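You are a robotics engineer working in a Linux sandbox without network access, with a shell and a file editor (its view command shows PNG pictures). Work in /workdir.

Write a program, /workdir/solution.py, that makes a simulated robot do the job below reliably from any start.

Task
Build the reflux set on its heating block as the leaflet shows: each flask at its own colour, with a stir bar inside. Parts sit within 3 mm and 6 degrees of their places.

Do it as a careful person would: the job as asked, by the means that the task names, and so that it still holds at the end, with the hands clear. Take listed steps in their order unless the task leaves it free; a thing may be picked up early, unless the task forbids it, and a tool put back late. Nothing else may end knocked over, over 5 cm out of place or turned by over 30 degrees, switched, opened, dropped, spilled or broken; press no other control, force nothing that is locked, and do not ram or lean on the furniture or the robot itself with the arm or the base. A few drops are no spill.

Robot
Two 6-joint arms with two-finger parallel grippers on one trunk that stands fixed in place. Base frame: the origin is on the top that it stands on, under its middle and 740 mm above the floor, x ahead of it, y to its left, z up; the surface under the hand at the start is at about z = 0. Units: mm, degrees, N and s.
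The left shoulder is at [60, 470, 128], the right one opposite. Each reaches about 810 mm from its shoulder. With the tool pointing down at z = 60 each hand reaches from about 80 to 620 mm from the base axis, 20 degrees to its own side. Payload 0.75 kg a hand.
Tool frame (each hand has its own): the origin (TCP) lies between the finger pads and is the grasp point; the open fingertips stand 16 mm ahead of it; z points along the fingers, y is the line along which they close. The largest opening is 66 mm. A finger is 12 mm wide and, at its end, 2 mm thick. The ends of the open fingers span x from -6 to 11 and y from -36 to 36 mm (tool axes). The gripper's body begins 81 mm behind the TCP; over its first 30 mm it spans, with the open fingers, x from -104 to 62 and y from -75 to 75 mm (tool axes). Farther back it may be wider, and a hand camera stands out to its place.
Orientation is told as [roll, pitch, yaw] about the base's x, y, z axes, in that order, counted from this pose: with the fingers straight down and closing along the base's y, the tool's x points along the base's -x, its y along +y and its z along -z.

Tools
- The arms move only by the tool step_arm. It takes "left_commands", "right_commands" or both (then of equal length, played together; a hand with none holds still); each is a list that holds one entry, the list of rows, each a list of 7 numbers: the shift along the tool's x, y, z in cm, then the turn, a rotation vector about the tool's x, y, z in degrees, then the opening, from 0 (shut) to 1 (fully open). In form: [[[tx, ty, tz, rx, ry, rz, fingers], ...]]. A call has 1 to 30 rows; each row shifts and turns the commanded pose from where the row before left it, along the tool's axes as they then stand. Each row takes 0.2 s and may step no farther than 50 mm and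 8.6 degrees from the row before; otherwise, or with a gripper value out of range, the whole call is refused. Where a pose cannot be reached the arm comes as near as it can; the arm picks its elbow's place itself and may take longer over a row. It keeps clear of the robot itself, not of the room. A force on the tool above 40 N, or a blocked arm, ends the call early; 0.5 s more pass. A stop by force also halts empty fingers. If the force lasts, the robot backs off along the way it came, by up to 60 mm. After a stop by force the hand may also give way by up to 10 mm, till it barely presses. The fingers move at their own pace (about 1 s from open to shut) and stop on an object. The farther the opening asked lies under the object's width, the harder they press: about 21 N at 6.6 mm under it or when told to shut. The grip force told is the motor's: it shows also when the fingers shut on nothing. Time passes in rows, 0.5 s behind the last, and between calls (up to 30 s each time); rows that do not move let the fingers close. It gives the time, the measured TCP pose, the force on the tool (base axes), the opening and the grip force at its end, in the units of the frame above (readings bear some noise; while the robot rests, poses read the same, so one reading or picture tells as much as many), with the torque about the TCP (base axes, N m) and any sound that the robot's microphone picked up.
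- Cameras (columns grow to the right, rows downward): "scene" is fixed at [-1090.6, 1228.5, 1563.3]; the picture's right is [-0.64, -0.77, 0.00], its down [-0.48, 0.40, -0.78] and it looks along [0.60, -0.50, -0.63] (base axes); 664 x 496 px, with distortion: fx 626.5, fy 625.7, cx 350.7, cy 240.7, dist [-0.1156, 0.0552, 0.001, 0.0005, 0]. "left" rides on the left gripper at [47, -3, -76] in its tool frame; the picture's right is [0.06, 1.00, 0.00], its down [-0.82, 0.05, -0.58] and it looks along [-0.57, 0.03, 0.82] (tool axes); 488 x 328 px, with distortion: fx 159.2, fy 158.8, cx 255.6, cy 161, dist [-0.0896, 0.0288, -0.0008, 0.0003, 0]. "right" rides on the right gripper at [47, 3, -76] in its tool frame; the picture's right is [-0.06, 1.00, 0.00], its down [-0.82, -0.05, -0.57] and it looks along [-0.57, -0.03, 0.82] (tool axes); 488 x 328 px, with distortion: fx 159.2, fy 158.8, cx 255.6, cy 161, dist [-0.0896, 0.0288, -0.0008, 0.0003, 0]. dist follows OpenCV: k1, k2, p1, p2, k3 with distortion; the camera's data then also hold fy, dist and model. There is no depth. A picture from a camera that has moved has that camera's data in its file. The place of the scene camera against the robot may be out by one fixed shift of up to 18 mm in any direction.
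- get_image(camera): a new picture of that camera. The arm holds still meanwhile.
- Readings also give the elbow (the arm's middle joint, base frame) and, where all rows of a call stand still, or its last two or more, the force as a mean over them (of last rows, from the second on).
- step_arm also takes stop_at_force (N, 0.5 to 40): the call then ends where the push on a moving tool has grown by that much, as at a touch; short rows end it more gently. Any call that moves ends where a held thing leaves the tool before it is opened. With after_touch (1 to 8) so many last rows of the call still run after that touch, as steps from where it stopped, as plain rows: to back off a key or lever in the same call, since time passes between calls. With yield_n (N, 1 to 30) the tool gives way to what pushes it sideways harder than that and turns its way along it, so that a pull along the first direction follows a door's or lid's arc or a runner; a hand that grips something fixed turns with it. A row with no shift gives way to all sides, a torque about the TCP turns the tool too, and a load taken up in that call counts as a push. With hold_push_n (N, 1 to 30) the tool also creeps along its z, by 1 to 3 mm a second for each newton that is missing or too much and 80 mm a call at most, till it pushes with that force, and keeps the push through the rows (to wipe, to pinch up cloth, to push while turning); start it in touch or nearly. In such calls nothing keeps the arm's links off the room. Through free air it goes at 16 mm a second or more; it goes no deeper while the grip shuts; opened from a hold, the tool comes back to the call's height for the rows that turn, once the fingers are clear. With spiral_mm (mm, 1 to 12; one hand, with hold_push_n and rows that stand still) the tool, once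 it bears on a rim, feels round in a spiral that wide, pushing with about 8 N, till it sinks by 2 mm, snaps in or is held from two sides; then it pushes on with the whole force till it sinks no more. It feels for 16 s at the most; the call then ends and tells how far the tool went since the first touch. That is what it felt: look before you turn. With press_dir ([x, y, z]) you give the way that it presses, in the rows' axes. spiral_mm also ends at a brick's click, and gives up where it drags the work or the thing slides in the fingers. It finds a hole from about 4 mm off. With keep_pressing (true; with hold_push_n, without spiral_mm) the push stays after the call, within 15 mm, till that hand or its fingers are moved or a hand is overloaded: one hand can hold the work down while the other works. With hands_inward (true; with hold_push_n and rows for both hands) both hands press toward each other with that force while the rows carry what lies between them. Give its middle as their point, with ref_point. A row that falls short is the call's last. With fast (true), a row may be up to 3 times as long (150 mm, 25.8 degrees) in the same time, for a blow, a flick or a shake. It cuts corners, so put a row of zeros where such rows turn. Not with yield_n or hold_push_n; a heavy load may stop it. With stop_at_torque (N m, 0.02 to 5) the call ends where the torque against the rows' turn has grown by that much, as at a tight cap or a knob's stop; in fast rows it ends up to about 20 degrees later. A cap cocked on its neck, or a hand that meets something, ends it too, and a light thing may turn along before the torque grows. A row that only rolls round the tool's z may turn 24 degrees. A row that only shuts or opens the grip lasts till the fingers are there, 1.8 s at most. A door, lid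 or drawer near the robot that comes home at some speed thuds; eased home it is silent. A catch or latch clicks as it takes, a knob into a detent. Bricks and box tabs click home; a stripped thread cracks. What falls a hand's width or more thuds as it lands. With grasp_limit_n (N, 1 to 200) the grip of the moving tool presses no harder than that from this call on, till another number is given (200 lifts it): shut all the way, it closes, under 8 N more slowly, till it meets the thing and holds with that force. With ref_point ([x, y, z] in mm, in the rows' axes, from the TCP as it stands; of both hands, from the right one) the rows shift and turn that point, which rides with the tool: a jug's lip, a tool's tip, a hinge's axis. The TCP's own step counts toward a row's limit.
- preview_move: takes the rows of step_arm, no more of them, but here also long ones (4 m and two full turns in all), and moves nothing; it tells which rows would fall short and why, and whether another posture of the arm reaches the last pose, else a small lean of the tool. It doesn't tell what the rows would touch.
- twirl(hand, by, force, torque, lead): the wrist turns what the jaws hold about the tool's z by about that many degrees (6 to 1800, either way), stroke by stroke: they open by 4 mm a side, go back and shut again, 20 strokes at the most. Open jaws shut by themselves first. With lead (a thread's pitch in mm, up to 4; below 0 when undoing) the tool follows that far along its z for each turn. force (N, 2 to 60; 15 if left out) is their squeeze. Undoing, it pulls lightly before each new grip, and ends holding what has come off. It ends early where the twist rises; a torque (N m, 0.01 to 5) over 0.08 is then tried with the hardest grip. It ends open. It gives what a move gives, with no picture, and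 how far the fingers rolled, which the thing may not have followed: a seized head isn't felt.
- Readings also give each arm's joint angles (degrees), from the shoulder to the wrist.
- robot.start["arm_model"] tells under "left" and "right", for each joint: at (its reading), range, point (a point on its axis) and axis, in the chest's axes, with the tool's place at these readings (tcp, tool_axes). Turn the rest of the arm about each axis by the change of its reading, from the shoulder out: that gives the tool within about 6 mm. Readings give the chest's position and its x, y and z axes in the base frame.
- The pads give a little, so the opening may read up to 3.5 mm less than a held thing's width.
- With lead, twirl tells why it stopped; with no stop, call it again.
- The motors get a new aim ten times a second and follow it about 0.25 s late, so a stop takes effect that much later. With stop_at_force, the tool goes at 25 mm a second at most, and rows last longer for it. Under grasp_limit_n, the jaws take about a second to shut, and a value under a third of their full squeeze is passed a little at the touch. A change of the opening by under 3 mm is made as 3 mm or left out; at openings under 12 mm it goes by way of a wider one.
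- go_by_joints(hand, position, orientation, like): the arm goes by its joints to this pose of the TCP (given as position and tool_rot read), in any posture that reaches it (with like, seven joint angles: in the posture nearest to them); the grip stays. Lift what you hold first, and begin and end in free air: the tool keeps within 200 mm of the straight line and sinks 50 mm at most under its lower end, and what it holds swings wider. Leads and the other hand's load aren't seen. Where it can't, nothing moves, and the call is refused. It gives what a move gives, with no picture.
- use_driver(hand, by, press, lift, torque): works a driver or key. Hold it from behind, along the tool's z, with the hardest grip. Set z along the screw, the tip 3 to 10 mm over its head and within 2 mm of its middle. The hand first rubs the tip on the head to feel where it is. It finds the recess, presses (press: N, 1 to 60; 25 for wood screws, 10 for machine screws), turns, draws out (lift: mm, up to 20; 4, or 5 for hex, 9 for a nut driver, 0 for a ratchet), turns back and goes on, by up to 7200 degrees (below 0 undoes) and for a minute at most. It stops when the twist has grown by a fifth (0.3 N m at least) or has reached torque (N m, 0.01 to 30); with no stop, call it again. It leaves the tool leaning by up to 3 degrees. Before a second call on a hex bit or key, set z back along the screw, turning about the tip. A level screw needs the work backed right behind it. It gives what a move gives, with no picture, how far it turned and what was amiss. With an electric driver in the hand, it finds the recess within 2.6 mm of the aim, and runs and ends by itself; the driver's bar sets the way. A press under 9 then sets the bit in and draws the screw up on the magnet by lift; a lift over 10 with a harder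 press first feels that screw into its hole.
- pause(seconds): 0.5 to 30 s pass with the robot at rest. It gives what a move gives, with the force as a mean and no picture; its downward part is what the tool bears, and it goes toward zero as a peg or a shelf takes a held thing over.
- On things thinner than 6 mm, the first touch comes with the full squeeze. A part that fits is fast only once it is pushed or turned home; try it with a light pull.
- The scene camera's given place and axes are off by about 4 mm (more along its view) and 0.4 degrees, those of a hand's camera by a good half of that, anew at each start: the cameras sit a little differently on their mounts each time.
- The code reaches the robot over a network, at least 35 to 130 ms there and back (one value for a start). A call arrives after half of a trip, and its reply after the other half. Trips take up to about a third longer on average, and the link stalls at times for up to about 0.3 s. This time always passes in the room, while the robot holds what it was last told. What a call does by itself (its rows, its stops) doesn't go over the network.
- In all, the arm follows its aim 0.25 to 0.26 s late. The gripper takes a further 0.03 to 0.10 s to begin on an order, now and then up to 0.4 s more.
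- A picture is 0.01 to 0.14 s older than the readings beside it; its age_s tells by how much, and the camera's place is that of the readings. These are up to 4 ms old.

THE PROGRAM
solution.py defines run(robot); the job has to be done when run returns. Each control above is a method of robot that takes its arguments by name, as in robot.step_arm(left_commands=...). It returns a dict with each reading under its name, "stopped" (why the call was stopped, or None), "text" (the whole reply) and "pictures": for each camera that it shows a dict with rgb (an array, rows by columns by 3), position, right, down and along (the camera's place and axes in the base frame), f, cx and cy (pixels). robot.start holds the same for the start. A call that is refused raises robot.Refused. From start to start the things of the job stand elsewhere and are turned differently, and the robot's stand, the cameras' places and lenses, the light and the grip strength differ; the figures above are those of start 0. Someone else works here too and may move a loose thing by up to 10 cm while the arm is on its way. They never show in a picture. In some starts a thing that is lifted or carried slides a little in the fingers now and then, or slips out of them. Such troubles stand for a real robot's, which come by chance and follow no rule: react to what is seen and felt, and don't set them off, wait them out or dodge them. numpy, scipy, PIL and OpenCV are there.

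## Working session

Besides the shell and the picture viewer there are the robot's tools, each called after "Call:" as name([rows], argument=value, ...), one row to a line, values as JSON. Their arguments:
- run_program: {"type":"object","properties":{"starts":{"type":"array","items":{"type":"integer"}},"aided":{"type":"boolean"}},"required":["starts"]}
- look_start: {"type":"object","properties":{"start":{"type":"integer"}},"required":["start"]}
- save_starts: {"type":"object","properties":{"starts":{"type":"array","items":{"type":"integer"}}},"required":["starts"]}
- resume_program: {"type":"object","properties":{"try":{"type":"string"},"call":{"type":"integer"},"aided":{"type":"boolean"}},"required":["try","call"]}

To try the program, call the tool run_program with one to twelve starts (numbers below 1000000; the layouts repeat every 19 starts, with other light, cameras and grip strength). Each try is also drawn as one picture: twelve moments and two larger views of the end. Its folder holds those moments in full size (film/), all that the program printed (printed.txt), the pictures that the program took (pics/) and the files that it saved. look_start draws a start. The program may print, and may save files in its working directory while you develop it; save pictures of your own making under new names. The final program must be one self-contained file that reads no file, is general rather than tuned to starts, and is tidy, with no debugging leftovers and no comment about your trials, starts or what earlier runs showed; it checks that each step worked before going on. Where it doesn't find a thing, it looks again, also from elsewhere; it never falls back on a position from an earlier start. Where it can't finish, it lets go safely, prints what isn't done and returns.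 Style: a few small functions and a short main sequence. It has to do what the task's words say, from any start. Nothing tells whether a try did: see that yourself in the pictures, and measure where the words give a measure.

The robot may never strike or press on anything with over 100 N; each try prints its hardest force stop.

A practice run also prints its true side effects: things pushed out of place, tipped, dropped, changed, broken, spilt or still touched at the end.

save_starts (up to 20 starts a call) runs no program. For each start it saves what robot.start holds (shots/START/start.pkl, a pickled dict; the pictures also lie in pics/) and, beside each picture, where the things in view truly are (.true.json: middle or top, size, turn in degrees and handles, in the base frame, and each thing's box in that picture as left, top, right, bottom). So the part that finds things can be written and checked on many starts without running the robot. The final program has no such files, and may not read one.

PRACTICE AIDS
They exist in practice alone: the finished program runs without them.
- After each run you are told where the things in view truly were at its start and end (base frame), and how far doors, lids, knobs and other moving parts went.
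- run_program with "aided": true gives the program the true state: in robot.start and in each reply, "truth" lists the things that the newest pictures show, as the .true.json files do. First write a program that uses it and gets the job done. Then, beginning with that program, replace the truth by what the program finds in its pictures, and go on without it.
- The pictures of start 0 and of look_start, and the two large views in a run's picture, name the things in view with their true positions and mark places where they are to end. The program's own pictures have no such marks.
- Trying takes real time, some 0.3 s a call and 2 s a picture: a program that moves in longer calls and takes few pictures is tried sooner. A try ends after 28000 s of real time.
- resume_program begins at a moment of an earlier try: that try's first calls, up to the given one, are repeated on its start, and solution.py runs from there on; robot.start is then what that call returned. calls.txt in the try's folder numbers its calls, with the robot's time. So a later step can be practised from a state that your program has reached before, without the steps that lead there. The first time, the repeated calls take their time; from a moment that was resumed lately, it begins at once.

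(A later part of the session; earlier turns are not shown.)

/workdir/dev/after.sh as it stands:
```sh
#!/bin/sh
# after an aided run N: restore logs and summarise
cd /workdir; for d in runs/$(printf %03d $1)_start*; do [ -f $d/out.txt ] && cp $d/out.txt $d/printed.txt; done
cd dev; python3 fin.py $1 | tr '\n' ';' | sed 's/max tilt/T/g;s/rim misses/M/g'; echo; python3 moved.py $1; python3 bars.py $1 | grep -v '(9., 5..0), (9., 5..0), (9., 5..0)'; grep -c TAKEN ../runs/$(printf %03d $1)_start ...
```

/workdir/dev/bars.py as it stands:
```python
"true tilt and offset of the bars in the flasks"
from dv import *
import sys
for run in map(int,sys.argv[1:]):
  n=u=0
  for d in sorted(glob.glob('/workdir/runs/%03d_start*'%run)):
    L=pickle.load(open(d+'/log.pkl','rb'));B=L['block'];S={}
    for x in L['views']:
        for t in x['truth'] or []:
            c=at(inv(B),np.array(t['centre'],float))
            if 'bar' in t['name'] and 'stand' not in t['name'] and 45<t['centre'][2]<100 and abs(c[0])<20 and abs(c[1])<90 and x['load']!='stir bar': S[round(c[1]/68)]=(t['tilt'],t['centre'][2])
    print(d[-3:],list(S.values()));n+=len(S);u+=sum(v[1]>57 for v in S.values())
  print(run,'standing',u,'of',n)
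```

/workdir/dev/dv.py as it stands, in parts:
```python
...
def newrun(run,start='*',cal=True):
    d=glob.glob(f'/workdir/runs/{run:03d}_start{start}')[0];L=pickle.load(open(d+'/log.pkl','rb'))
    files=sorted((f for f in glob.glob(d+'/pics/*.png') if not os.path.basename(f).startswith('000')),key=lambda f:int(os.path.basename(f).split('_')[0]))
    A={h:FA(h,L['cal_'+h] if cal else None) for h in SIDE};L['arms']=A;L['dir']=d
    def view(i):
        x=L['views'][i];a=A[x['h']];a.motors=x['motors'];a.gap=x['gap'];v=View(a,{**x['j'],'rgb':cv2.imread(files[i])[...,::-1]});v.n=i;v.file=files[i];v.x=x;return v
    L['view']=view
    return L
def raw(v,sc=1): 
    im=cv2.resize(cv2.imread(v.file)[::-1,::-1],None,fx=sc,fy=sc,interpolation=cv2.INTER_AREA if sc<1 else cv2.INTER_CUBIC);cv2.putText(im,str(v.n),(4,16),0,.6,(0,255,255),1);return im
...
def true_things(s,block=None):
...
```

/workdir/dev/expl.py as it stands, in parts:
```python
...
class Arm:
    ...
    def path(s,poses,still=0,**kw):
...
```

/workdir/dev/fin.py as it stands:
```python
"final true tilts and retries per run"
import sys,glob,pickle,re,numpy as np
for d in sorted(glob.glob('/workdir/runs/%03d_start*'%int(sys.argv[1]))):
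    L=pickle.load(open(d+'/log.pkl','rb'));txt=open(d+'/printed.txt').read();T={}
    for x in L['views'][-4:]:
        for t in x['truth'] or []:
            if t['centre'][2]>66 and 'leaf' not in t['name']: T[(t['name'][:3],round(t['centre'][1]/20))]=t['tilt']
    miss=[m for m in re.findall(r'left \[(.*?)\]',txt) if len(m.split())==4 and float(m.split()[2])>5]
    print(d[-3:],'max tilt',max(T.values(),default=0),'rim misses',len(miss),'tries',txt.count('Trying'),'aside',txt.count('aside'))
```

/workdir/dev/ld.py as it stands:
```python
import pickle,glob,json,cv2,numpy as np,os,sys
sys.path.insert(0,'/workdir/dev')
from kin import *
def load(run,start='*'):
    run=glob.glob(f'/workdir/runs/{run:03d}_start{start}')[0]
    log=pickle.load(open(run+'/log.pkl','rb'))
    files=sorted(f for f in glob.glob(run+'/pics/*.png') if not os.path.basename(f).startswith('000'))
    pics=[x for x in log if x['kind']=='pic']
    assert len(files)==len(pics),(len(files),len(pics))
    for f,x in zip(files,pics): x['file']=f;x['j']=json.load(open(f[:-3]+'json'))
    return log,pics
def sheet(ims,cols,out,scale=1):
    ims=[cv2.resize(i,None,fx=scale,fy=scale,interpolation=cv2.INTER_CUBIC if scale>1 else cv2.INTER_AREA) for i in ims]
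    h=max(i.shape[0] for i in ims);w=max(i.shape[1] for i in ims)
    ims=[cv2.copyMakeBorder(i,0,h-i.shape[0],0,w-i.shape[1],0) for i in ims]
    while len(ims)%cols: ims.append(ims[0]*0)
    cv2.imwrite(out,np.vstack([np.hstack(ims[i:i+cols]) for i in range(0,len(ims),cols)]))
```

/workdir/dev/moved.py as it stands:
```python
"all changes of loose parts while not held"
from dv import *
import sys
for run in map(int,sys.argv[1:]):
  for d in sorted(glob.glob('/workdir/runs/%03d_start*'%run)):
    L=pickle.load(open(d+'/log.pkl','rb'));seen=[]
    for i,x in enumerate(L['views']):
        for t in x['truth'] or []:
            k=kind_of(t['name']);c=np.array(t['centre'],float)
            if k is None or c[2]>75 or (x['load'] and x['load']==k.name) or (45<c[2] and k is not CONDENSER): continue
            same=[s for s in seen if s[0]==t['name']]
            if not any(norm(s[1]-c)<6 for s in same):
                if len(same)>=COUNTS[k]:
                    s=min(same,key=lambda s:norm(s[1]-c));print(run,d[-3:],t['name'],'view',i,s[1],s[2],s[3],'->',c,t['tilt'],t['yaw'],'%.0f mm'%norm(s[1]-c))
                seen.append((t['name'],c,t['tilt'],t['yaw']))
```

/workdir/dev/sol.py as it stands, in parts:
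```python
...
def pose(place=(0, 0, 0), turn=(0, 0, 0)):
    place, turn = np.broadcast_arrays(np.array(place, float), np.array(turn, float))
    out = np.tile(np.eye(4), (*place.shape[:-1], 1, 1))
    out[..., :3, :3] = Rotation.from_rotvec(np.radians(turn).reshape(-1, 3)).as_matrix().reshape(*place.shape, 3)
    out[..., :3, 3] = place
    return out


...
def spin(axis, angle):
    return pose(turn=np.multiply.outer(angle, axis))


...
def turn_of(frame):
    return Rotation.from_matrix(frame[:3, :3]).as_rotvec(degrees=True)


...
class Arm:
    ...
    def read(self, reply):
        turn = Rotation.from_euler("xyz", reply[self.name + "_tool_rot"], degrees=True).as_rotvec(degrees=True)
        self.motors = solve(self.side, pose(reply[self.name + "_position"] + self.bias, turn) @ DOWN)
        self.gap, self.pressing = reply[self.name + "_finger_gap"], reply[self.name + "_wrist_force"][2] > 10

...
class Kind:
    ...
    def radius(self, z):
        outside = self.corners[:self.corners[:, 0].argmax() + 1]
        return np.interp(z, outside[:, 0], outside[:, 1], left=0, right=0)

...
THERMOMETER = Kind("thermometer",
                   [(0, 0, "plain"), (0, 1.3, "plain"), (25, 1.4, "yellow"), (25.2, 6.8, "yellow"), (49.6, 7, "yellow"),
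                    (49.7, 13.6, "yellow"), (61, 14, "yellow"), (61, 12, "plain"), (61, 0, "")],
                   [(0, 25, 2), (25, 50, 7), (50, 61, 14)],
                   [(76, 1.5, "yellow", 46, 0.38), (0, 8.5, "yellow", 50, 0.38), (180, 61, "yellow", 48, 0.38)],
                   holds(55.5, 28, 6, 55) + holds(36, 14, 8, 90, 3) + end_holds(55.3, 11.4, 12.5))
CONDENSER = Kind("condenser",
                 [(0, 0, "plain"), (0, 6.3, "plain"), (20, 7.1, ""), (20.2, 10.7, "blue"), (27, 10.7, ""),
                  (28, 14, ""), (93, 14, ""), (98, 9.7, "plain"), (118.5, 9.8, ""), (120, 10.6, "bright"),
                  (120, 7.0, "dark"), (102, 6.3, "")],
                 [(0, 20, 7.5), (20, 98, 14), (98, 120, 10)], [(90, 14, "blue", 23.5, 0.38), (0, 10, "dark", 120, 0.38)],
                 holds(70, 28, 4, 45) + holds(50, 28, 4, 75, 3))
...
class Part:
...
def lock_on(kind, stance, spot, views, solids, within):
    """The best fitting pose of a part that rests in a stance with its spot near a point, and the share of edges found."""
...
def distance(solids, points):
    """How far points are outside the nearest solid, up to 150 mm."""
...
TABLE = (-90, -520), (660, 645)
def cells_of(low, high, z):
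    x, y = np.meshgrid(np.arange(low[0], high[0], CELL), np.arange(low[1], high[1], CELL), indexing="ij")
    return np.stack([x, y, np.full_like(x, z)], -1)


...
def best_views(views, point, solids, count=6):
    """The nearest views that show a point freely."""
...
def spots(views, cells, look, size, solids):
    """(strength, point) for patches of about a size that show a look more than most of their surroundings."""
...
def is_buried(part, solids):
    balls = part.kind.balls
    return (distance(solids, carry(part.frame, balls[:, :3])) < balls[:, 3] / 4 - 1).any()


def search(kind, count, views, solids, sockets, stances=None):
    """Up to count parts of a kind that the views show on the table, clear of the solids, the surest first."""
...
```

Call:
run_program(starts=[339,340,341,342,343,344,345,346,347,348,349,350], aided=true)

```text
start 339: the program ran to its end; ended at 1341 s after 828 calls; force stops 0; side effects: none; picture: runs/030_start339/film.png
truly, at the start (base frame, mm): red-banded flask middle [336.0, 388.0, 34.0], turned -66.0 degrees; air condenser middle [453.0, -74.0, 70.0], turned -93.0 degrees; guard tube middle [281.0, -189.0, 11.0], turned -130.0 degrees; blue-banded flask middle [325.0, 461.0, 34.0], turned -156.0 degrees; air condenser middle [450.0, -129.0, 70.0], turned -93.0 degrees; guard tube middle [413.0, -323.0, 34.0], turned -65.0 degrees; green-banded flask middle [439.0, 179.0, 34.0], turned -67.0 degrees; short stir bar middle [275.0, 246.0, 4.0], turned -51.0 degrees; air condenser middle [448.0, -184.0, 70.0], turned -93.0 degrees; guard tube middle [453.0, -290.0, 34.0], turned 8.0 degrees; dial thermometer middle [37.0, -270.0, 9.0], turned 88.0 degrees; stir bar stand middle [258.0, 350.0,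 7.0], turned -90.0 degrees; guard tube stand middle [168.0, -208.0, 17.0], turned -124.0 degrees; condenser stand middle [450.0, -129.0, 15.0], turned -93.0 degrees; reflux leaflet middle [634.0, -2.0, 133.0], turned -95.0 degrees
truly, at the end (base frame, mm): red-banded flask middle [308.0, 181.0, 81.0], turned -55.0 degrees; air condenser middle [309.0, 45.0, 155.0], turned 45.0 degrees; guard tube middle [309.0, 45.0, 229.0], turned 24.0 degrees; blue-banded flask middle [308.0, 113.0, 81.0], turned 91.0 degrees; air condenser middle [308.0, 113.0, 155.0], turned -31.0 degrees; guard tube middle [308.0, 113.0, 229.0], turned 38.0 degrees; green-banded flask middle [309.0, 45.0, 81.0], turned -96.0 degrees; air condenser middle [308.0, 181.0, 155.0], turned -155.0 degrees; guard tube middle [308.0, 181.0, 229.0], turned 139.0 degrees; dial thermometer middle [308.0, -8.0, 69.0], turned 176.0 degrees; stir bar stand middle [258.0, 350.0, 7.0], turned -90.0 degrees; guard tube stand middle [168.0, -208.0, 17.0], turned -124.0 degrees
The reflux set is built.
 END t 1340.8 real 914

start 340: the program ran to its end; ended at 1329 s after 793 calls; force stops 0; side effects: none; picture: runs/030_start340/film.png
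truly, at the start (base frame, mm): red-banded flask middle [348.0, 269.0, 34.0], turned 63.0 degrees; short stir bar middle [169.0, 365.0, 18.0], turned -95.0 degrees; air condenser middle [275.0, -209.0, 70.0], turned -91.0 degrees; guard tube middle [164.0, -124.0, 28.0], turned 131.0 degrees; blue-banded flask middle [303.0, 425.0, 34.0], turned 88.0 degrees; short stir bar middle [-15.0, 267.0, 4.0], turned 157.0 degrees; air condenser middle [274.0, -264.0, 70.0], turned -91.0 degrees; guard tube middle [287.0, -70.0, 34.0], turned -42.0 degrees; green-banded flask middle [321.0, 141.0, 34.0], turned 164.0 degrees; short stir bar middle [136.0, 212.0, 4.0], turned 111.0 degrees; air condenser middle [273.0, -319.0, 70.0], turned -91.0 degrees; guard tube middle [282.0, 13.0, 34.0], turned -114.0 degrees; dial thermometer middle [331.0, -75.0, 9.0], turned 136.0 degrees; reflux leaflet middle [556.0, 14.0, 133.0], turned -91.0 degrees; condenser stand middle [274.0, -264.0, 15.0], turned -91.0 degrees; guard tube stand middle [168.0, -240.0, 17.0], turned -90.0 degrees
truly, at the end (base frame, mm): red-banded flask middle [208.0, 131.0, 81.0], turned 46.0 degrees; air condenser middle [208.0, 131.0, 155.0], turned -1.0 degrees; guard tube middle [208.0, -7.0, 229.0], turned -147.0 degrees; blue-banded flask middle [209.0, 63.0, 81.0], turned -25.0 degrees; air condenser middle [209.0, 63.0, 155.0], turned 9.0 degrees; guard tube middle [208.0, 131.0, 229.0], turned -87.0 degrees; green-banded flask middle [208.0, -6.0, 81.0], turned 146.0 degrees; short stir bar middle [211.0, -1.0, 54.0], turned -34.0 degrees; air condenser middle [208.0, -7.0, 155.0], turned -112.0 degrees; guard tube middle [209.0, 63.0, 229.0], turned -162.0 degrees; dial thermometer middle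 [208.0, -58.0, 69.0], turned -168.0 degrees; stir bar stand middle [165.0, 326.0, 7.0], turned -94.0 degrees; condenser stand middle [274.0, -264.0, 15.0], turned -92.0 degrees; guard tube stand middle [168.0, -240.0, 17.0], turned -90.0 degrees
!! 606.2 None ["left hand out of reach, approached as far as the arm can: row 4 (row 4: the arm would meet the robot's body; short by 5.0 mm and 7.0 degrees)"]
 The reflux set is built.
 END t 1329.0 real 902

start 341: the program ran to its end; ended at 1251 s after 775 calls; force stops 0; side effects: none; picture: runs/030_start341/film.png
truly, at the start (base frame, mm): red-banded flask middle [426.0, 260.0, 34.0], turned 132.0 degrees; short stir bar middle [371.0, 323.0, 4.0], turned 99.0 degrees; air condenser middle [339.0, -197.0, 70.0], turned -69.0 degrees; guard tube middle [394.0, 120.0, 34.0], turned 137.0 degrees; blue-banded flask middle [457.0, 425.0, 34.0], turned -32.0 degrees; short stir bar middle [147.0, 196.0, 4.0], turned -99.0 degrees; air condenser middle [359.0, -249.0, 70.0], turned -69.0 degrees; guard tube middle [239.0, -354.0, 34.0], turned 125.0 degrees; green-banded flask middle [334.0, 235.0, 34.0], turned -47.0 degrees; short stir bar middle [284.0, 265.0, 4.0], turned -46.0 degrees; air condenser middle [378.0, -300.0, 70.0], turned -69.0 degrees; guard tube middle [397.0, -51.0, 34.0], turned 33.0 degrees; dial thermometer middle [330.0, -58.0, 9.0], turned 6.0 degrees; condenser stand middle [359.0, -249.0, 15.0], turned -69.0 degrees; stir bar stand middle [208.0, 300.0, 7.0], turned -90.0 degrees; guard tube stand middle [222.0, -257.0, 17.0], turned -104.0 degrees
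truly, at the end (base frame, mm): red-banded flask middle [257.0, 129.0, 81.0], turned 101.0 degrees; air condenser middle [259.0, 63.0, 155.0], turned 1.0 degrees; guard tube middle [257.0, 129.0, 229.0], turned 116.0 degrees; blue-banded flask middle [258.0, 63.0, 81.0], turned -124.0 degrees; air condenser middle [258.0, -6.0, 155.0], turned -83.0 degrees; guard tube middle [258.0, 63.0, 229.0], turned 90.0 degrees; green-banded flask middle [258.0, -6.0, 81.0], turned -105.0 degrees; air condenser middle [257.0, 129.0, 155.0], turned -111.0 degrees; guard tube middle [258.0, -6.0, 229.0], turned 48.0 degrees; dial thermometer middle [258.0, -57.0, 69.0], turned 118.0 degrees; stir bar stand middle [208.0, 300.0, 7.0], turned -90.0 degrees; guard tube stand middle [222.0, -257.0, 17.0], turned -104.0 degrees; condenser stand middle [358.0, -249.0, 15.0], turned -69.0 degrees
The reflux set is built.
 END t 1250.9 real 869

start 342: the program ran to its end; ended at 1181 s after 735 calls; force stops 0; side effects: none; picture: runs/030_start342/film.png
truly, at the start (base frame, mm): red-banded flask middle [363.0, 362.0, 34.0], turned 108.0 degrees; short stir bar middle [231.0, 376.0, 4.0], turned -156.0 degrees; air condenser middle [388.0, -200.0, 70.0], turned -96.0 degrees; guard tube middle [266.0, -178.0, 34.0], turned -111.0 degrees; blue-banded flask middle [285.0, 516.0, 34.0], turned 126.0 degrees; short stir bar middle [312.0, 271.0, 4.0], turned -27.0 degrees; air condenser middle [382.0, -255.0, 70.0], turned -96.0 degrees; guard tube middle [400.0, 67.0, 34.0], turned 143.0 degrees; green-banded flask middle [381.0, 147.0, 34.0], turned -126.0 degrees; short stir bar middle [74.0, 218.0, 4.0], turned -118.0 degrees; air condenser middle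 [376.0, -310.0, 70.0], turned -96.0 degrees; guard tube middle [281.0, -356.0, 34.0], turned 161.0 degrees; dial thermometer middle [367.0, -87.0, 9.0], turned -94.0 degrees; condenser stand middle [382.0, -255.0, 15.0], turned -96.0 degrees; reflux leaflet middle [568.0, 124.0, 133.0], turned -86.0 degrees; guard tube stand middle [218.0, -240.0, 17.0], turned -90.0 degrees
truly, at the end (base frame, mm): red-banded flask middle [259.0, 131.0, 81.0], turned 90.0 degrees; air condenser middle [258.0, 131.0, 155.0], turned 17.0 degrees; guard tube middle [258.0, -6.0, 229.0], turned -164.0 degrees; blue-banded flask middle [259.0, 63.0, 81.0], turned -31.0 degrees; air condenser middle [258.0, -6.0, 155.0], turned -11.0 degrees; guard tube middle [258.0, 131.0, 229.0], turned 150.0 degrees; green-banded flask middle [258.0, -7.0, 81.0], turned -179.0 degrees; air condenser middle [259.0, 63.0, 155.0], turned -109.0 degrees; guard tube middle [259.0, 63.0, 229.0], turned -52.0 degrees; dial thermometer middle [258.0, -58.0, 69.0], turned -127.0 degrees; guard tube stand middle [218.0, -240.0, 17.0], turned -90.0 degrees; condenser stand middle [382.0, -255.0, 15.0], turned -96.0 degrees; stir bar stand middle [123.0, 216.0, 7.0], turned -116.0 degrees
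The reflux set is built.
 END t 1181.5 real 818

start 343: the program ran to its end; ended at 1381 s after 878 calls; force stops 0; side effects: none; picture: runs/030_start343/film.png
truly, at the start (base frame, mm): red-banded flask middle [291.0, 271.0, 34.0], turned -98.0 degrees; short stir bar middle [309.0, 381.0, 4.0], turned 142.0 degrees; air condenser middle [284.0, -150.0, 70.0], turned -86.0 degrees; guard tube middle [72.0, -187.0, 34.0], turned 175.0 degrees; blue-banded flask middle [251.0, 366.0, 34.0], turned 98.0 degrees; air condenser middle [288.0, -204.0, 70.0], turned -86.0 degrees; guard tube middle [320.0, -355.0, 34.0], turned -111.0 degrees; green-banded flask middle [395.0, 138.0, 34.0], turned -158.0 degrees; short stir bar middle [225.0, 216.0, 4.0], turned -98.0 degrees; air condenser middle [291.0, -259.0, 70.0], turned -86.0 degrees; guard tube middle [60.0, -257.0, 34.0], turned 18.0 degrees; dial thermometer middle [387.0, -105.0, 8.0], turned -156.0 degrees; condenser stand middle [288.0, -204.0, 15.0], turned -86.0 degrees; guard tube stand middle [168.0, -240.0, 17.0], turned -90.0 degrees; reflux leaflet middle [557.0, 55.0, 133.0], turned -90.0 degrees; stir bar stand middle [158.0, 300.0, 7.0], turned -90.0 degrees
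truly, at the end (base frame, mm): red-banded flask middle [209.0, 131.0, 81.0], turned -97.0 degrees; air condenser middle [209.0, 131.0, 155.0], turned 22.0 degrees; guard tube middle [209.0, 131.0, 229.0], turned -141.0 degrees; blue-banded flask middle [209.0, 63.0, 81.0], turned 87.0 degrees; air condenser middle [209.0, 63.0, 155.0], turned 8.0 degrees; guard tube middle [209.0, 63.0, 229.0], turned -138.0 degrees; green-banded flask middle [209.0, -5.0, 81.0], turned 160.0 degrees; air condenser middle [209.0, -5.0, 155.0], turned -106.0 degrees; guard tube middle [209.0, -5.0, 229.0], turned 63.0 degrees; dial thermometer middle [208.0, -58.0, 69.0], turned 153.0 degrees; stir bar stand middle [158.0, 300.0, 7.0], turned -90.0 degrees; guard tube stand middle [168.0, -240.0, 17.0], turned -90.0 degrees; condenser stand middle [288.0, -204.0, 15.0], turned -87.0 degrees
Trying again, since the blue flask is no longer where it was.
 The reflux set is built.
 END t 1381.3 real 940

start 344: the program ran to its end; ended at 1231 s after 761 calls; force stops 0; side effects: none; picture: runs/030_start344/film.png
truly, at the start (base frame, mm): red-banded flask middle [362.0, 335.0, 34.0], turned -96.0 degrees; short stir bar middle [258.0, 390.0, 18.0], turned -90.0 degrees; air condenser middle [469.0, -59.0, 70.0], turned -111.0 degrees; guard tube middle [212.0, -252.0, 34.0], turned -54.0 degrees; blue-banded flask middle [438.0, 425.0, 34.0], turned -60.0 degrees; short stir bar middle [113.0, 282.0, 4.0], turned -174.0 degrees; air condenser middle [449.0, -110.0, 70.0], turned -111.0 degrees; guard tube middle [475.0, 91.0, 34.0], turned -42.0 degrees; green-banded flask middle [473.0, 175.0, 34.0], turned 73.0 degrees; short stir bar middle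 [155.0, 121.0, 4.0], turned 110.0 degrees; air condenser middle [429.0, -161.0, 70.0], turned -111.0 degrees; guard tube middle [241.0, -144.0, 34.0], turned 93.0 degrees; dial thermometer middle [381.0, -88.0, 9.0], turned 1.0 degrees; guard tube stand middle [286.0, -241.0, 17.0], turned -84.0 degrees; stir bar stand middle [258.0, 350.0, 7.0], turned -90.0 degrees; condenser stand middle [449.0, -110.0, 15.0], turned -111.0 degrees
truly, at the end (base frame, mm): red-banded flask middle [307.0, 181.0, 81.0], turned -96.0 degrees; air condenser middle [307.0, 45.0, 155.0], turned -88.0 degrees; guard tube middle [307.0, 113.0, 229.0], turned -159.0 degrees; blue-banded flask middle [307.0, 113.0, 81.0], turned -112.0 degrees; air condenser middle [307.0, 113.0, 155.0], turned -99.0 degrees; guard tube middle [307.0, 181.0, 229.0], turned -70.0 degrees; green-banded flask middle [307.0, 45.0, 81.0], turned 34.0 degrees; air condenser middle [307.0, 180.0, 155.0], turned -129.0 degrees; guard tube middle [307.0, 45.0, 229.0], turned 40.0 degrees; dial thermometer middle [308.0, -7.0, 69.0], turned 66.0 degrees; stir bar stand middle [257.0, 351.0, 7.0], turned -90.0 degrees; guard tube stand middle [286.0, -241.0, 17.0], turned -84.0 degrees
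The reflux set is built.
 END t 1230.5 real 855

start 345: the program ran to its end; ended at 1272 s after 795 calls; force stops 0; side effects: none; picture: runs/030_start345/film.png
truly, at the start (base frame, mm): red-banded flask middle [452.0, 269.0, 34.0], turned -56.0 degrees; air condenser middle [419.0, -150.0, 70.0], turned -121.0 degrees; guard tube middle [352.0, -327.0, 34.0], turned -28.0 degrees; blue-banded flask middle [375.0, 370.0, 34.0], turned -124.0 degrees; short stir bar middle [388.0, 234.0, 4.0], turned -89.0 degrees; air condenser middle [390.0, -197.0, 70.0], turned -121.0 degrees; guard tube middle [240.0, -306.0, 34.0], turned 110.0 degrees; green-banded flask middle [372.0, 300.0, 34.0], turned -74.0 degrees; short stir bar middle [202.0, 231.0, 4.0], turned 25.0 degrees; air condenser middle [362.0, -245.0, 70.0], turned -121.0 degrees; guard tube middle [439.0, -36.0, 34.0], turned 134.0 degrees; dial thermometer middle [198.0, -103.0, 9.0], turned -85.0 degrees; guard tube stand middle [268.0, -190.0, 17.0], turned -90.0 degrees; condenser stand middle [390.0, -197.0, 15.0], turned -121.0 degrees; stir bar stand middle [258.0, 350.0, 7.0], turned -90.0 degrees; reflux leaflet middle [609.0, 42.0, 133.0], turned -87.0 degrees
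truly, at the end (base frame, mm): red-banded flask middle [308.0, 180.0, 81.0], turned -92.0 degrees; air condenser middle [307.0, 112.0, 155.0], turned -36.0 degrees; guard tube middle [308.0, 180.0, 229.0], turned 106.0 degrees; blue-banded flask middle [308.0, 112.0, 81.0], turned -114.0 degrees; air condenser middle [307.0, 45.0, 155.0], turned -131.0 degrees; guard tube middle [307.0, 45.0, 229.0], turned -95.0 degrees; green-banded flask middle [307.0, 45.0, 81.0], turned -82.0 degrees; air condenser middle [308.0, 180.0, 155.0], turned -151.0 degrees; guard tube middle [307.0, 112.0, 229.0], turned 121.0 degrees; dial thermometer middle [308.0, -8.0, 69.0], turned 163.0 degrees; stir bar stand middle [258.0, 350.0, 7.0], turned -90.0 degrees; guard tube stand middle [268.0, -190.0, 17.0], turned -90.0 degrees; condenser stand middle [390.0, -198.0, 15.0], turned -121.0 degrees
The reflux set is built.
 END t 1272.0 real 861

start 346: the program ran to its end; ended at 1198 s after 751 calls; force stops 0; side effects: none; picture: runs/030_start346/film.png
truly, at the start (base frame, mm): red-banded flask middle [438.0, 252.0, 34.0], turned -133.0 degrees; short stir bar middle [273.0, 441.0, 4.0], turned -135.0 degrees; air condenser middle [434.0, -134.0, 70.0], turned -88.0 degrees; guard tube middle [173.0, -282.0, 34.0], turned 162.0 degrees; blue-banded flask middle [375.0, 392.0, 34.0], turned 144.0 degrees; air condenser middle [437.0, -189.0, 70.0], turned -88.0 degrees; green-banded flask middle [360.0, 318.0, 34.0], turned -64.0 degrees; short stir bar middle [295.0, 278.0, 4.0], turned 101.0 degrees; air condenser middle [439.0, -244.0, 70.0], turned -88.0 degrees; guard tube middle [265.0, -65.0, 34.0], turned 43.0 degrees; dial thermometer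 middle [302.0, -378.0, 9.0], turned -164.0 degrees; guard tube stand middle [330.0, -229.0, 17.0], turned -85.0 degrees; condenser stand middle [437.0, -189.0, 15.0], turned -88.0 degrees; reflux leaflet middle [644.0, 148.0, 133.0], turned -96.0 degrees; stir bar stand middle [258.0, 350.0, 7.0], turned -90.0 degrees
truly, at the end (base frame, mm): red-banded flask middle [307.0, 179.0, 81.0], turned -166.0 degrees; air condenser middle [307.0, 179.0, 155.0], turned 35.0 degrees; guard tube middle [307.0, 179.0, 229.0], turned -90.0 degrees; blue-banded flask middle [308.0, 113.0, 81.0], turned 138.0 degrees; air condenser middle [308.0, 113.0, 155.0], turned -6.0 degrees; guard tube middle [307.0, 113.0, 229.0], turned 159.0 degrees; green-banded flask middle [309.0, 44.0, 81.0], turned -51.0 degrees; air condenser middle [309.0, 44.0, 155.0], turned -80.0 degrees; guard tube middle [309.0, 44.0, 229.0], turned 38.0 degrees; dial thermometer middle [308.0, -8.0, 69.0], turned 134.0 degrees; stir bar stand middle [258.0, 350.0, 7.0], turned -90.0 degrees; guard tube stand middle [330.0, -229.0, 17.0], turned -85.0 degrees; condenser stand middle [436.0, -189.0, 15.0], turned -88.0 degrees
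The reflux set is built.
 END t 1198.0 real 857

start 347: the program ran to its end; ended at 1228 s after 776 calls; force stops 0; side effects: none; picture: runs/030_start347/film.png
truly, at the start (base frame, mm): red-banded flask middle [412.0, 257.0, 34.0], turned 36.0 degrees; short stir bar middle [118.0, 286.0, 4.0], turned 135.0 degrees; air condenser middle [445.0, -66.0, 70.0], turned -95.0 degrees; guard tube middle [408.0, 95.0, 34.0], turned -105.0 degrees; blue-banded flask middle [368.0, 488.0, 34.0], turned 58.0 degrees; short stir bar middle [79.0, 265.0, 4.0], turned -114.0 degrees; air condenser middle [441.0, -121.0, 70.0], turned -95.0 degrees; guard tube middle [172.0, -232.0, 34.0], turned -164.0 degrees; green-banded flask middle [336.0, 270.0, 34.0], turned 151.0 degrees; short stir bar middle [67.0, 184.0, 4.0], turned 142.0 degrees; air condenser middle [437.0, -176.0, 70.0], turned -95.0 degrees; guard tube middle [224.0, -69.0, 34.0], turned -115.0 degrees; dial thermometer middle [304.0, -333.0, 9.0], turned -142.0 degrees; guard tube stand middle [326.0, -193.0, 17.0], turned -102.0 degrees; condenser stand middle [441.0, -121.0, 15.0], turned -95.0 degrees; stir bar stand middle [258.0, 350.0, 7.0], turned -90.0 degrees
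truly, at the end (base frame, mm): red-banded flask middle [308.0, 181.0, 81.0], turned 12.0 degrees; air condenser middle [309.0, 113.0, 155.0], turned -35.0 degrees; guard tube middle [307.0, 45.0, 229.0], turned -91.0 degrees; blue-banded flask middle [308.0, 113.0, 81.0], turned -36.0 degrees; short stir bar middle [310.0, 43.0, 63.0], turned -3.0 degrees; air condenser middle [308.0, 45.0, 155.0], turned -77.0 degrees; guard tube middle [308.0, 181.0, 229.0], turned -52.0 degrees; green-banded flask middle [308.0, 45.0, 81.0], turned 175.0 degrees; air condenser middle [308.0, 181.0, 155.0], turned -127.0 degrees; guard tube middle [309.0, 113.0, 229.0], turned -157.0 degrees; dial thermometer middle [308.0, -8.0, 69.0], turned 136.0 degrees; stir bar stand middle [258.0, 350.0, 7.0], turned -90.0 degrees; guard tube stand middle [326.0, -193.0, 17.0], turned -102.0 degrees
The reflux set is built.
 END t 1227.8 real 857

start 348: the program ran to its end; ended at 1360 s after 838 calls; force stops 0; side effects: none; picture: runs/030_start348/film.png
truly, at the start (base frame, mm): red-banded flask middle [325.0, 372.0, 34.0], turned -98.0 degrees; short stir bar middle [216.0, 366.0, 4.0], turned -21.0 degrees; air condenser middle [318.0, -169.0, 70.0], turned -94.0 degrees; guard tube middle [398.0, -279.0, 34.0], turned -104.0 degrees; blue-banded flask middle [366.0, 293.0, 34.0], turned 74.0 degrees; short stir bar middle [117.0, 223.0, 18.0], turned -94.0 degrees; air condenser middle [314.0, -224.0, 70.0], turned -94.0 degrees; guard tube middle [129.0, -322.0, 34.0], turned 139.0 degrees; green-banded flask middle [290.0, 260.0, 34.0], turned 73.0 degrees; short stir bar middle [237.0, 230.0, 4.0], turned -48.0 degrees; air condenser middle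 [310.0, -279.0, 70.0], turned -94.0 degrees; guard tube middle [343.0, -52.0, 34.0], turned 150.0 degrees; dial thermometer middle [401.0, -197.0, 9.0], turned 147.0 degrees; condenser stand middle [314.0, -224.0, 15.0], turned -94.0 degrees; guard tube stand middle [218.0, -240.0, 17.0], turned -90.0 degrees; reflux leaflet middle [529.0, 116.0, 133.0], turned -97.0 degrees
truly, at the end (base frame, mm): red-banded flask middle [259.0, 131.0, 81.0], turned -127.0 degrees; air condenser middle [259.0, 131.0, 155.0], turned 2.0 degrees; guard tube middle [259.0, 131.0, 229.0], turned 16.0 degrees; blue-banded flask middle [259.0, 63.0, 81.0], turned 53.0 degrees; air condenser middle [259.0, 63.0, 155.0], turned -7.0 degrees; guard tube middle [259.0, 63.0, 229.0], turned -136.0 degrees; green-banded flask middle [258.0, -5.0, 81.0], turned 85.0 degrees; air condenser middle [257.0, -5.0, 155.0], turned -128.0 degrees; guard tube middle [257.0, -5.0, 229.0], turned 102.0 degrees; dial thermometer middle [258.0, -58.0, 69.0], turned 101.0 degrees; guard tube stand middle [218.0, -240.0, 17.0], turned -90.0 degrees; condenser stand middle [314.0, -225.0, 15.0], turned -95.0 degrees; stir bar stand middle [117.0, 224.0, 7.0], turned -94.0 degrees
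Trying again, since the red flask is no longer where it was.
 The reflux set is built.
 END t 1360.4 real 926

start 349: the program ran to its end; ended at 1246 s after 790 calls; force stops 0; side effects: none; picture: runs/030_start349/film.png
truly, at the start (base frame, mm): red-banded flask middle [402.0, 303.0, 34.0], turned -85.0 degrees; short stir bar middle [150.0, 351.0, 4.0], turned 23.0 degrees; air condenser middle [362.0, -209.0, 70.0], turned -79.0 degrees; guard tube middle [182.0, -242.0, 34.0], turned -40.0 degrees; blue-banded flask middle [230.0, 397.0, 34.0], turned 96.0 degrees; short stir bar middle [168.0, 214.0, 18.0], turned -72.0 degrees; air condenser middle [373.0, -263.0, 70.0], turned -79.0 degrees; guard tube middle [278.0, -156.0, 34.0], turned 159.0 degrees; green-banded flask middle [414.0, 156.0, 34.0], turned 34.0 degrees; short stir bar middle [412.0, 79.0, 4.0], turned -33.0 degrees; air condenser middle [383.0, -317.0, 70.0], turned -79.0 degrees; guard tube middle [448.0, -223.0, 34.0], turned 163.0 degrees; dial thermometer middle [484.0, -175.0, 9.0], turned -89.0 degrees; guard tube stand middle [268.0, -290.0, 17.0], turned -90.0 degrees; condenser stand middle [373.0, -263.0, 15.0], turned -79.0 degrees; stir bar stand middle [168.0, 214.0, 7.0], turned -72.0 degrees
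truly, at the end (base frame, mm): red-banded flask middle [309.0, 80.0, 81.0], turned -95.0 degrees; air condenser middle [309.0, 80.0, 155.0], turned 2.0 degrees; guard tube middle [309.0, 81.0, 229.0], turned 32.0 degrees; blue-banded flask middle [309.0, 13.0, 81.0], turned 134.0 degrees; air condenser middle [309.0, 13.0, 155.0], turned 2.0 degrees; guard tube middle [309.0, -55.0, 229.0], turned 152.0 degrees; green-banded flask middle [309.0, -55.0, 81.0], turned -1.0 degrees; air condenser middle [309.0, -55.0, 155.0], turned -60.0 degrees; guard tube middle [309.0, 13.0, 229.0], turned 163.0 degrees; dial thermometer middle [308.0, -108.0, 69.0], turned 99.0 degrees; guard tube stand middle [268.0, -290.0, 17.0], turned -90.0 degrees; condenser stand middle [372.0, -264.0, 15.0], turned -79.0 degrees; stir bar stand middle [167.0, 216.0, 7.0], turned -72.0 degrees
The reflux set is built.
 END t 1246.0 real 871

start 350: the program ran to its end; ended at 2005 s after 1253 calls; force stops 0; side effects: none; picture: runs/030_start350/film.png
truly, at the start (base frame, mm): red-banded flask middle [360.0, 284.0, 34.0], turned -63.0 degrees; short stir bar middle [219.0, 329.0, 4.0], turned -176.0 degrees; air condenser middle [258.0, -169.0, 70.0], turned -78.0 degrees; guard tube middle [-38.0, -134.0, 11.0], turned 104.0 degrees; blue-banded flask middle [278.0, 342.0, 34.0], turned -85.0 degrees; short stir bar middle [236.0, 215.0, 4.0], turned -123.0 degrees; air condenser middle [270.0, -223.0, 70.0], turned -78.0 degrees; guard tube middle [339.0, -66.0, 34.0], turned 33.0 degrees; green-banded flask middle [368.0, 90.0, 34.0], turned -119.0 degrees; short stir bar middle [75.0, 198.0, 4.0], turned -168.0 degrees; air condenser middle [281.0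, -277.0, 70.0], turned -78.0 degrees; guard tube middle [350.0, -166.0, 34.0], turned 2.0 degrees; dial thermometer middle [323.0, -346.0, 9.0], turned -12.0 degrees; condenser stand middle [270.0, -223.0, 15.0], turned -78.0 degrees; reflux leaflet middle [546.0, 1.0, 133.0], turned -86.0 degrees; stir bar stand middle [158.0, 300.0, 7.0], turned -90.0 degrees
truly, at the end (base frame, mm): red-banded flask middle [207.0, 129.0, 81.0], turned -87.0 degrees; air condenser middle [258.0, -169.0, 70.0], turned -78.0 degrees; guard tube middle [-38.0, -134.0, 11.0], turned 104.0 degrees; blue-banded flask middle [208.0, 61.0, 81.0], turned 170.0 degrees; air condenser middle [270.0, -223.0, 70.0], turned -78.0 degrees; guard tube middle [339.0, -66.0, 34.0], turned 33.0 degrees; green-banded flask middle [209.0, -7.0, 81.0], turned -151.0 degrees; air condenser middle [281.0, -277.0, 70.0], turned -78.0 degrees; guard tube middle [350.0, -166.0, 34.0], turned 2.0 degrees; dial thermometer middle [323.0, -346.0, 9.0], turned -12.0 degrees; stir bar stand middle [158.0, 300.0, 7.0], turned -90.0 degrees; condenser stand middle [270.0, -223.0, 15.0], turned -78.0 degrees; guard tube stand middle [54.0, -200.0, 17.0], turned -76.0 degrees
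Trying again, since no thermometer was found.
 Trying again, since no thermometer was found.
 Trying again, since no thermometer was found.
 Stopped, since a thermometer could not be built in.
 Not built in: 1 x thermometer, 3 x condenser, 3 x guard tube.
 END t 2005.0 real 1215
```

```bash
cd /workdir; dev/after.sh 30; echo; grep -v "^   " runs/030_start350/out.txt | cut -c1-160; cd dev; cat t_detect.py cands.py
```

```text
339 T 0 M 4 tries 0 aside 1;340 T 0 M 2 tries 0 aside 0;341 T 0 M 3 tries 0 aside 0;342 T 0 M 0 tries 0 aside 0;343 T 0 M 3 tries 1 aside 0;344 T 0 M 2 tries 0 aside 0;345 T 0 M 3 tries 0 aside 0;346 T 0 M 0 tries 0 aside 0;347 T 0 M 2 tries 0 aside 0;348 T 0 M 0 tries 1 aside 0;349 T 0 M 0 tries 0 aside 0;350 T 0 M 1 tries 3 aside 0;
30 339 air condenser view 162 [ 448. -184.   70.] 0 -93.0 -> [ 298. -344.   14.] 90 -136.0 226 mm
30 343 blue-banded flask view 63 [251. 366.  34.] 0 98.0 -> [272. 431.  34.] 0 104.0 68 mm
30 348 red-banded flask view 64 [325. 372.  34.] 0 -98.0 -> [417. 348.  34.] 0 -95.0 95 mm
340 [(90, 54.0), (0, 63.0), (90, 54.0)]
347 [(90, 54.0), (90, 54.0), (0, 63.0)]
348 [(158, 62.0), (90, 54.0), (90, 54.0)]
30 standing 3 of 36
339:0 340:0 341:0 342:0 343:0 344:0 345:0 346:0 347:0 348:0 349:0 350:0 
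  loose red flask [361.82 284.94  33.07] 0 0.79
  loose blue flask [279.44 343.03  32.83] 0 0.79
  loose green flask [369.42  91.47  32.93] 0 0.84
  loose guard tube [ -35.61 -133.53    9.22] 91 0.64
  loose guard tube [ 351.9  -164.9    34.15] 0 0.56
  loose guard tube [341.09 -64.95  33.8 ] 0 0.52
  loose stir bar [237.02 216.6    4.55] 90 0.95
  loose stir bar [219.89 329.5    3.92] 90 0.93
  loose stir bar [ 76.31 198.55   4.39] 90 0.92
  loose condenser [ 260.47 -168.     68.79] 0 0.68
523 red flask left [361.82 284.94  33.07] view 145 call 317
598 blue flask left [279.44 343.03  32.83] view 158 call 361
672 green flask left [369.42  91.47  32.93] view 171 call 409
748 stir bar left [ 76.31 198.55   4.39] view 187 call 465
814 stir bar left [219.89 329.5    3.92] view 197 call 505
893 stir bar left [237.02 216.6    4.55] view 209 call 549
Trying again, since no thermometer was found.
Trying again, since no thermometer was found.
Trying again, since no thermometer was found.
Stopped, since a thermometer could not be built in.
Not built in: 1 x thermometer, 3 x condenser, 3 x guard tube.
from cands import *
import sys
for run,s in SETS[int(sys.argv[1])::2] if len(sys.argv)<3 else [(int(sys.argv[1]),int(sys.argv[2]))]:
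    L=load_set(run,s);V=L['V'];B=L['block'];T=true_things(s,B);D=dict(T);t=time.time();o=[]
    try: FX,so,parts=find_fixtures(V,B)
    except Failed as e: print(run,s,e);continue
    for k,cnt in COUNTS.items():
        m=cnt-sum(p.kind is k for p in parts)
        if m: parts+=search(k,m,V,FX+[x for p in parts for x in p.solids()],so)
        R=[p for p in parts if p.kind is k];tr=[F[:3,3] for n,F in T if kind_of(n) is k]
        d=[min(norm(p.middle-x) for x in tr) for p in R]
        o.append(k.name[:3]+' '+' '.join('%d%s'%(p.share*100,'' if e<4 else '!%.0f'%e) for p,e in zip(R,d))+' MISS'*(cnt-len(R)))
    if run<12: pickle.dump((B,FX,so,[(p.kind.name,p.frame) for p in parts]),open(f'/workdir/dev/bench/bench{s-190}.pk','wb'))
    print(run,s,s%19,'|'.join(o),'%.0fs'%(time.time()-t),flush=True)
"all search candidates with features, real or not"
from dv import *
import sys
SETS=[(10,190+s) for s in range(10)]+[(11,190+s) for s in range(10,19)]+[(16,s) for s in (209,210,211,213)]+[(17,s) for s in (215,216,217,219,220,221,222,223,224,225,226,227)]
def load_set(run,start):
    L=newrun(run,start);n=len(L['views'])
    if run>11: n=int([l for l in open(L['dir']+'/printed.txt') if l[0].isdigit()][0].split('view')[1].split()[0])
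    L['V']=[L['view'](i) for i in range(n)];return L
if __name__=='__main__':
  for run,start in SETS[int(sys.argv[1])::2]:
    L=load_set(run,start);V=L['V'];B=L['block'];T=true_things(start,B);FX,so=find_fixtures(V,B);out=[]
    for k,cnt in COUNTS.items():
        tr=[F[:3,3] for n,F in T if kind_of(n) is k]
        others=[drum(F,-kind_of(n).length/2,kind_of(n).length/2,kind_of(n).width/2) for n,F in T if kind_of(n) not in (None,k)]
        for si,st in enumerate(k.stances):
            tilt,foot,look,z=st
            if look=='socket': seen=[(0,x) for x in so if is_plugged(V,x)]
            else: seen=sorted(spots(V,cells_of(*TABLE,foot+z*np.cos(np.radians(tilt))),look,10 if look=='dark' else k.width,FX),key=lambda p:-p[0])
            for rank,(strength,spot) in enumerate(seen[:cnt+(9 if tilt==0 else 3)]):
                near=best_views(V,spot,FX)
                if len(near)<2: continue
                F,share=lock_on(k,st,spot,near,FX,4+k.radius(z));p=Part(k,F)
                pen=(k.balls[:,3]-distance(FX,carry(F,k.balls[:,:3]))).max();pen2=(k.balls[:,3]-distance(others,carry(F,k.balls[:,:3]))).max()
                out.append(dict(run=run,start=start,kind=k.name,st=si,rank=rank,strength=strength,F=F,share=share,pen=pen,pen2=pen2,d=min(norm(p.middle-x) for x in tr),con=contrast(k,F,near,np.zeros((1,3)),.8)[0],views=[v.n for v in near]))
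    pickle.dump(out,open(f'/workdir/dev/bench/cand_{run}_{start}.pk','wb'));print(run,start,len(out),flush=True)
```

```bash
cd /workdir/dev; cat > t_350.py <<'E'
from dv import *
L=newrun(30,350);V=[L['view'](i) for i in range(145)];B=L['block'];FX=L['fixtures']
T=true_things(350,B);D=dict(T)
for n,F in T:
    if 'stand' in n or 'thermo' in n or 'cond' in n: print(n,F[:3,3],F[:3,2])
for s in FX[-7:]: print(inv(s[0])[:3,3],turn_of(inv(s[0])),s[1])
P=D['dial thermometer'][:3,3];print('dist to fixtures',distance(FX,P))
for n0,n1 in((0,61),(61,103),(103,145)):
    W=V[n0:n1]
    for st in THERMOMETER.stances[:1]:
        cells=cells_of(*TABLE,st.foot+st.z*np.cos(np.radians(st.tilt)))
        seen=sorted(spots(W,cells,st.look,28,FX),key=lambda p:-p[0])[:6];print([(round(float(s),2),p[:2]) for s,p in seen])
        for s,p in seen[:2]:
            near=best_views(W,p,FX);F,sh=lock_on(THERMOMETER,st,p,near,FX,4+THERMOMETER.radius(st.z));pt=Part(THERMOMETER,F);print(p,[v.n for v in near],sh,pt.middle,is_buried(pt,FX))
near=best_views(V,P,[],6)
cv2.imwrite('/tmp/a.png',np.vstack([np.hstack([raw(v) for v in near[:3]]),np.hstack([raw(v) for v in near[3:6]])]))
E
python3 t_350.py
```

```text
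air condenser [ 260.26 -168.82   70.  ] [0. 0. 1.]
air condenser [ 272.41 -222.79   70.  ] [0. 0. 1.]
air condenser [ 283.55 -276.76   70.  ] [0. 0. 1.]
dial thermometer [ 325.74 -344.65    9.  ] [-0.2  -0.95  0.22]
condenser stand [ 272.41 -222.79   15.  ] [0. 0. 1.]
stir bar stand [158.99 299.9    7.  ] [0. 0. 1.]
guard tube stand [  56.35 -200.38   17.  ] [0. 0. 1.]
[586.16   3.82  90.09] [-1.01 28.99  3.91] [ 75. 214. 160.]
[  57.5 -200.     2. ] [  -0.   -0. -166.] [28. 94.  2.]
[  57.5 -200.    17. ] [  -0.   -0. -166.] [21. 94. 17.]
[160. 300.   2.] [0. 0. 0.] [28. 66.  2.]
[160. 300.   7.] [0. 0. 0.] [21. 66.  7.]
[ 277.68 -249.04    2.  ] [  -0.     -0.   -168.11] [ 28.   116.17   2.  ]
[ 277.68 -249.04   15.  ] [  -0.     -0.   -168.11] [ 21.   116.17  15.  ]
dist to fixtures 5.0
[]
[(0.38, array([ 320., -365.]))]
[ 320.   -365.     12.63] [91, 92, 90] 0.6996047430830039 [ 324.68 -344.48    6.71] True
[(0.35, array([ 320., -365.]))]
[ 320.   -365.     12.63] [133, 136, 130, 137, 131] 0.7111111111111111 [ 324.94 -344.32    6.83] True
```

View /tmp/a.png

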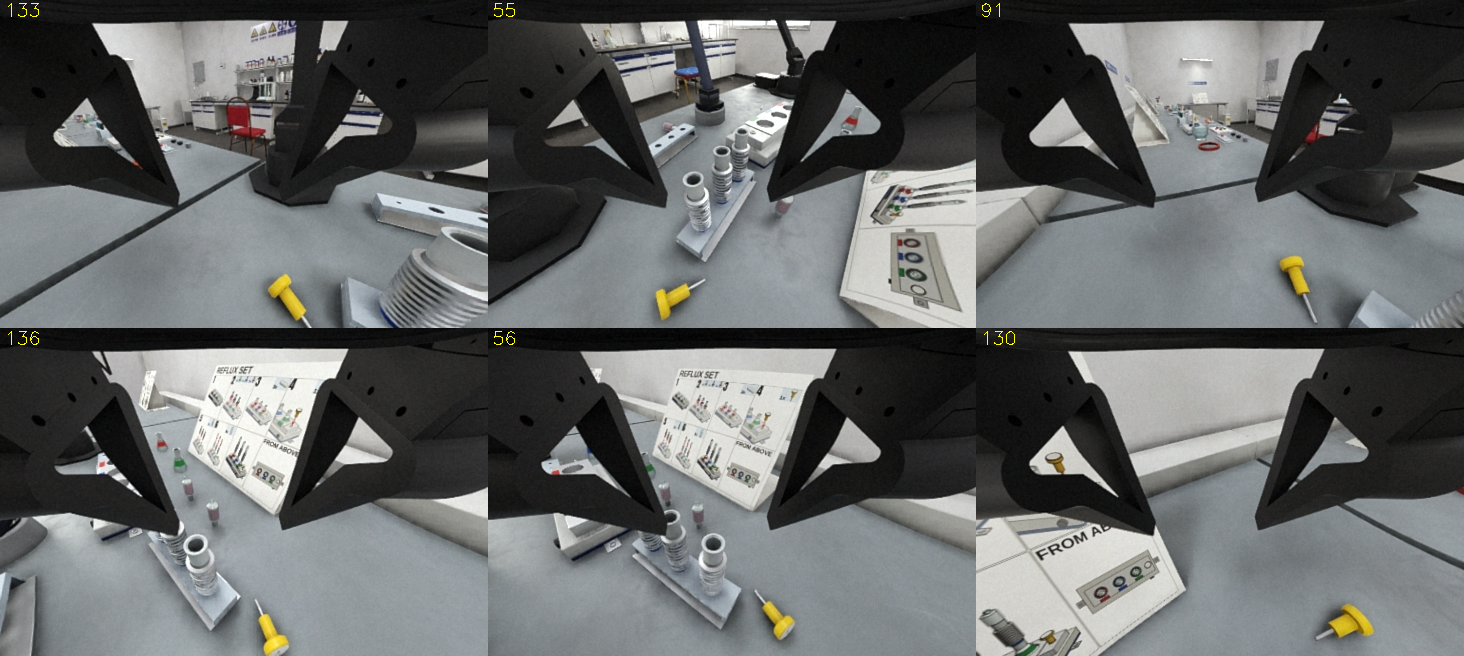

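```bash
cd /workdir/dev; cat > t_fix.py <<'E'
from dv import *
import re
n=0;worst=[]
for d in sorted(glob.glob('/workdir/runs/0[123][0-9]_start*')):
    run,s=int(d.split('/')[-1][:3]),int(d.split('start')[-1])
    if run<18 or not os.path.exists(d+'/log.pkl') or run in(22,23,26,27): continue
    L=pickle.load(open(d+'/log.pkl','rb'))
    if L.get('block') is None: continue
    D=dict(true_things(s,L['block']));FX=L['fixtures'];e=[]
    for k,name in((-5,'guard tube stand'),(-3,'stir bar stand'),(-1,'condenser stand')):
        F=inv(FX[k][0]);e+=[norm((F-D[name])[:2,3]),np.degrees(np.arccos(min(1,abs(F[:3,1]@D[name][:3,1]))))]
    T=D['reflux leaflet']@spin(Z,180)@pose((-96,0,-133));F=inv(FX[-7][0])@inv(pose((75,0,140)))@inv(pose((-7,0,4),29*Y));e+=list(np.abs((inv(T)@F)[:2,3]))+[abs(turn_of(inv(T)@F)[2])]
    txt=open(d+'/printed.txt').read();m=re.search(r'\n\d+ red flask .* view (\d+)',txt);n+=1
    worst.append(e)
    if max(e[:6])>5 or e[6]>12 or e[7]>15 or (m and int(m[1])>64): print(run,s,s%19,np.round(e,1),m and m[1])
print(n,np.max(worst,0),np.median(worst,0))
E
python3 t_fix.py; cat > t_350b.py <<'E'
from dv import *
L=newrun(30,350);V=[L['view'](i) for i in range(61)];FX=L['fixtures'][:-2];st=CONDENSER.stances[1]
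seen=sorted(spots(V,cells_of(*TABLE,130),'dark',10,FX),key=lambda p:-p[0]);print(len(seen))
for r,(s,p) in enumerate(seen[:30]):
    near=best_views(V,p,FX)
    if len(near)>1 and (r<14 or norm(p[:2]-(260,-168))<20): print(r,round(s,2),p,round(lock_on(CONDENSER,st,p,near,FX,14.6)[1],2))
E
python3 t_350b.py
```

```text
18 243 15 [1.9 0.6 2.5 0.4 0.8 0.1 5.8 1.3 0.4] 66
18 245 17 [1.8 0.5 0.8 1.5 0.8 0.5 6.7 1.4 0.5] 66
19 253 6 [2.  0.6 1.7 0.6 0.6 0.3 8.2 2.7 0.4] 65
19 255 8 [2.1 0.2 1.8 0.2 0.7 0.2 5.7 0.7 0.2] 66
19 263 16 [ 1.2  0.   2.3  0.   1.4  0.2  5.8 17.3  0. ] 64
24 293 8 [1.1 0.2 0.8 0.2 0.7 0.4 7.4 0.1 0.2] 69
24 302 17 [1.7 0.5 1.3 1.5 1.3 0.3 7.4 0.  0.5] 66
25 311 7 [1.9 0.2 2.  0.2 0.5 0.  4.7 0.9 0.2] 65
25 312 8 [1.6 0.2 1.3 0.2 0.9 0.2 7.4 2.  0.2] 65
29 330 7 [1.  0.3 1.4 0.3 0.6 0.1 4.7 0.8 0.3] 65
29 331 8 [2.1 0.1 1.6 0.1 0.4 0.1 5.8 3.6 0.1] 66
30 340 17 [1.7 0.4 0.7 1.4 0.7 0.4 7.7 0.6 0.6] 67
30 350 8 [ 1.2  0.2  1.   0.2 26.8  0.3  7.9  0.6  0.2] 145
89 [ 2.67  1.41  2.52  1.78 26.77  0.9   8.26 17.3   0.65] [1.44 0.36 1.24 0.24 0.82 0.27 5.84 0.92 0.22]
501
0 0.71 [ 282.5 -277.5  130. ] 0.76
4 0.6 [307.5 592.5 130. ] 0.05
5 0.58 [ 102.5 -372.5  130. ] 0.15
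6 0.48 [ 272.5 -222.5  130. ] 0.71
7 0.42 [ 142.5 -395.   130. ] 0.13
9 0.41 [  80. -205.  130.] 0.26
11 0.41 [  87.5 -227.5  130. ] 0.14
19 0.28 [ 260.  -167.5  130. ] 0.67
```

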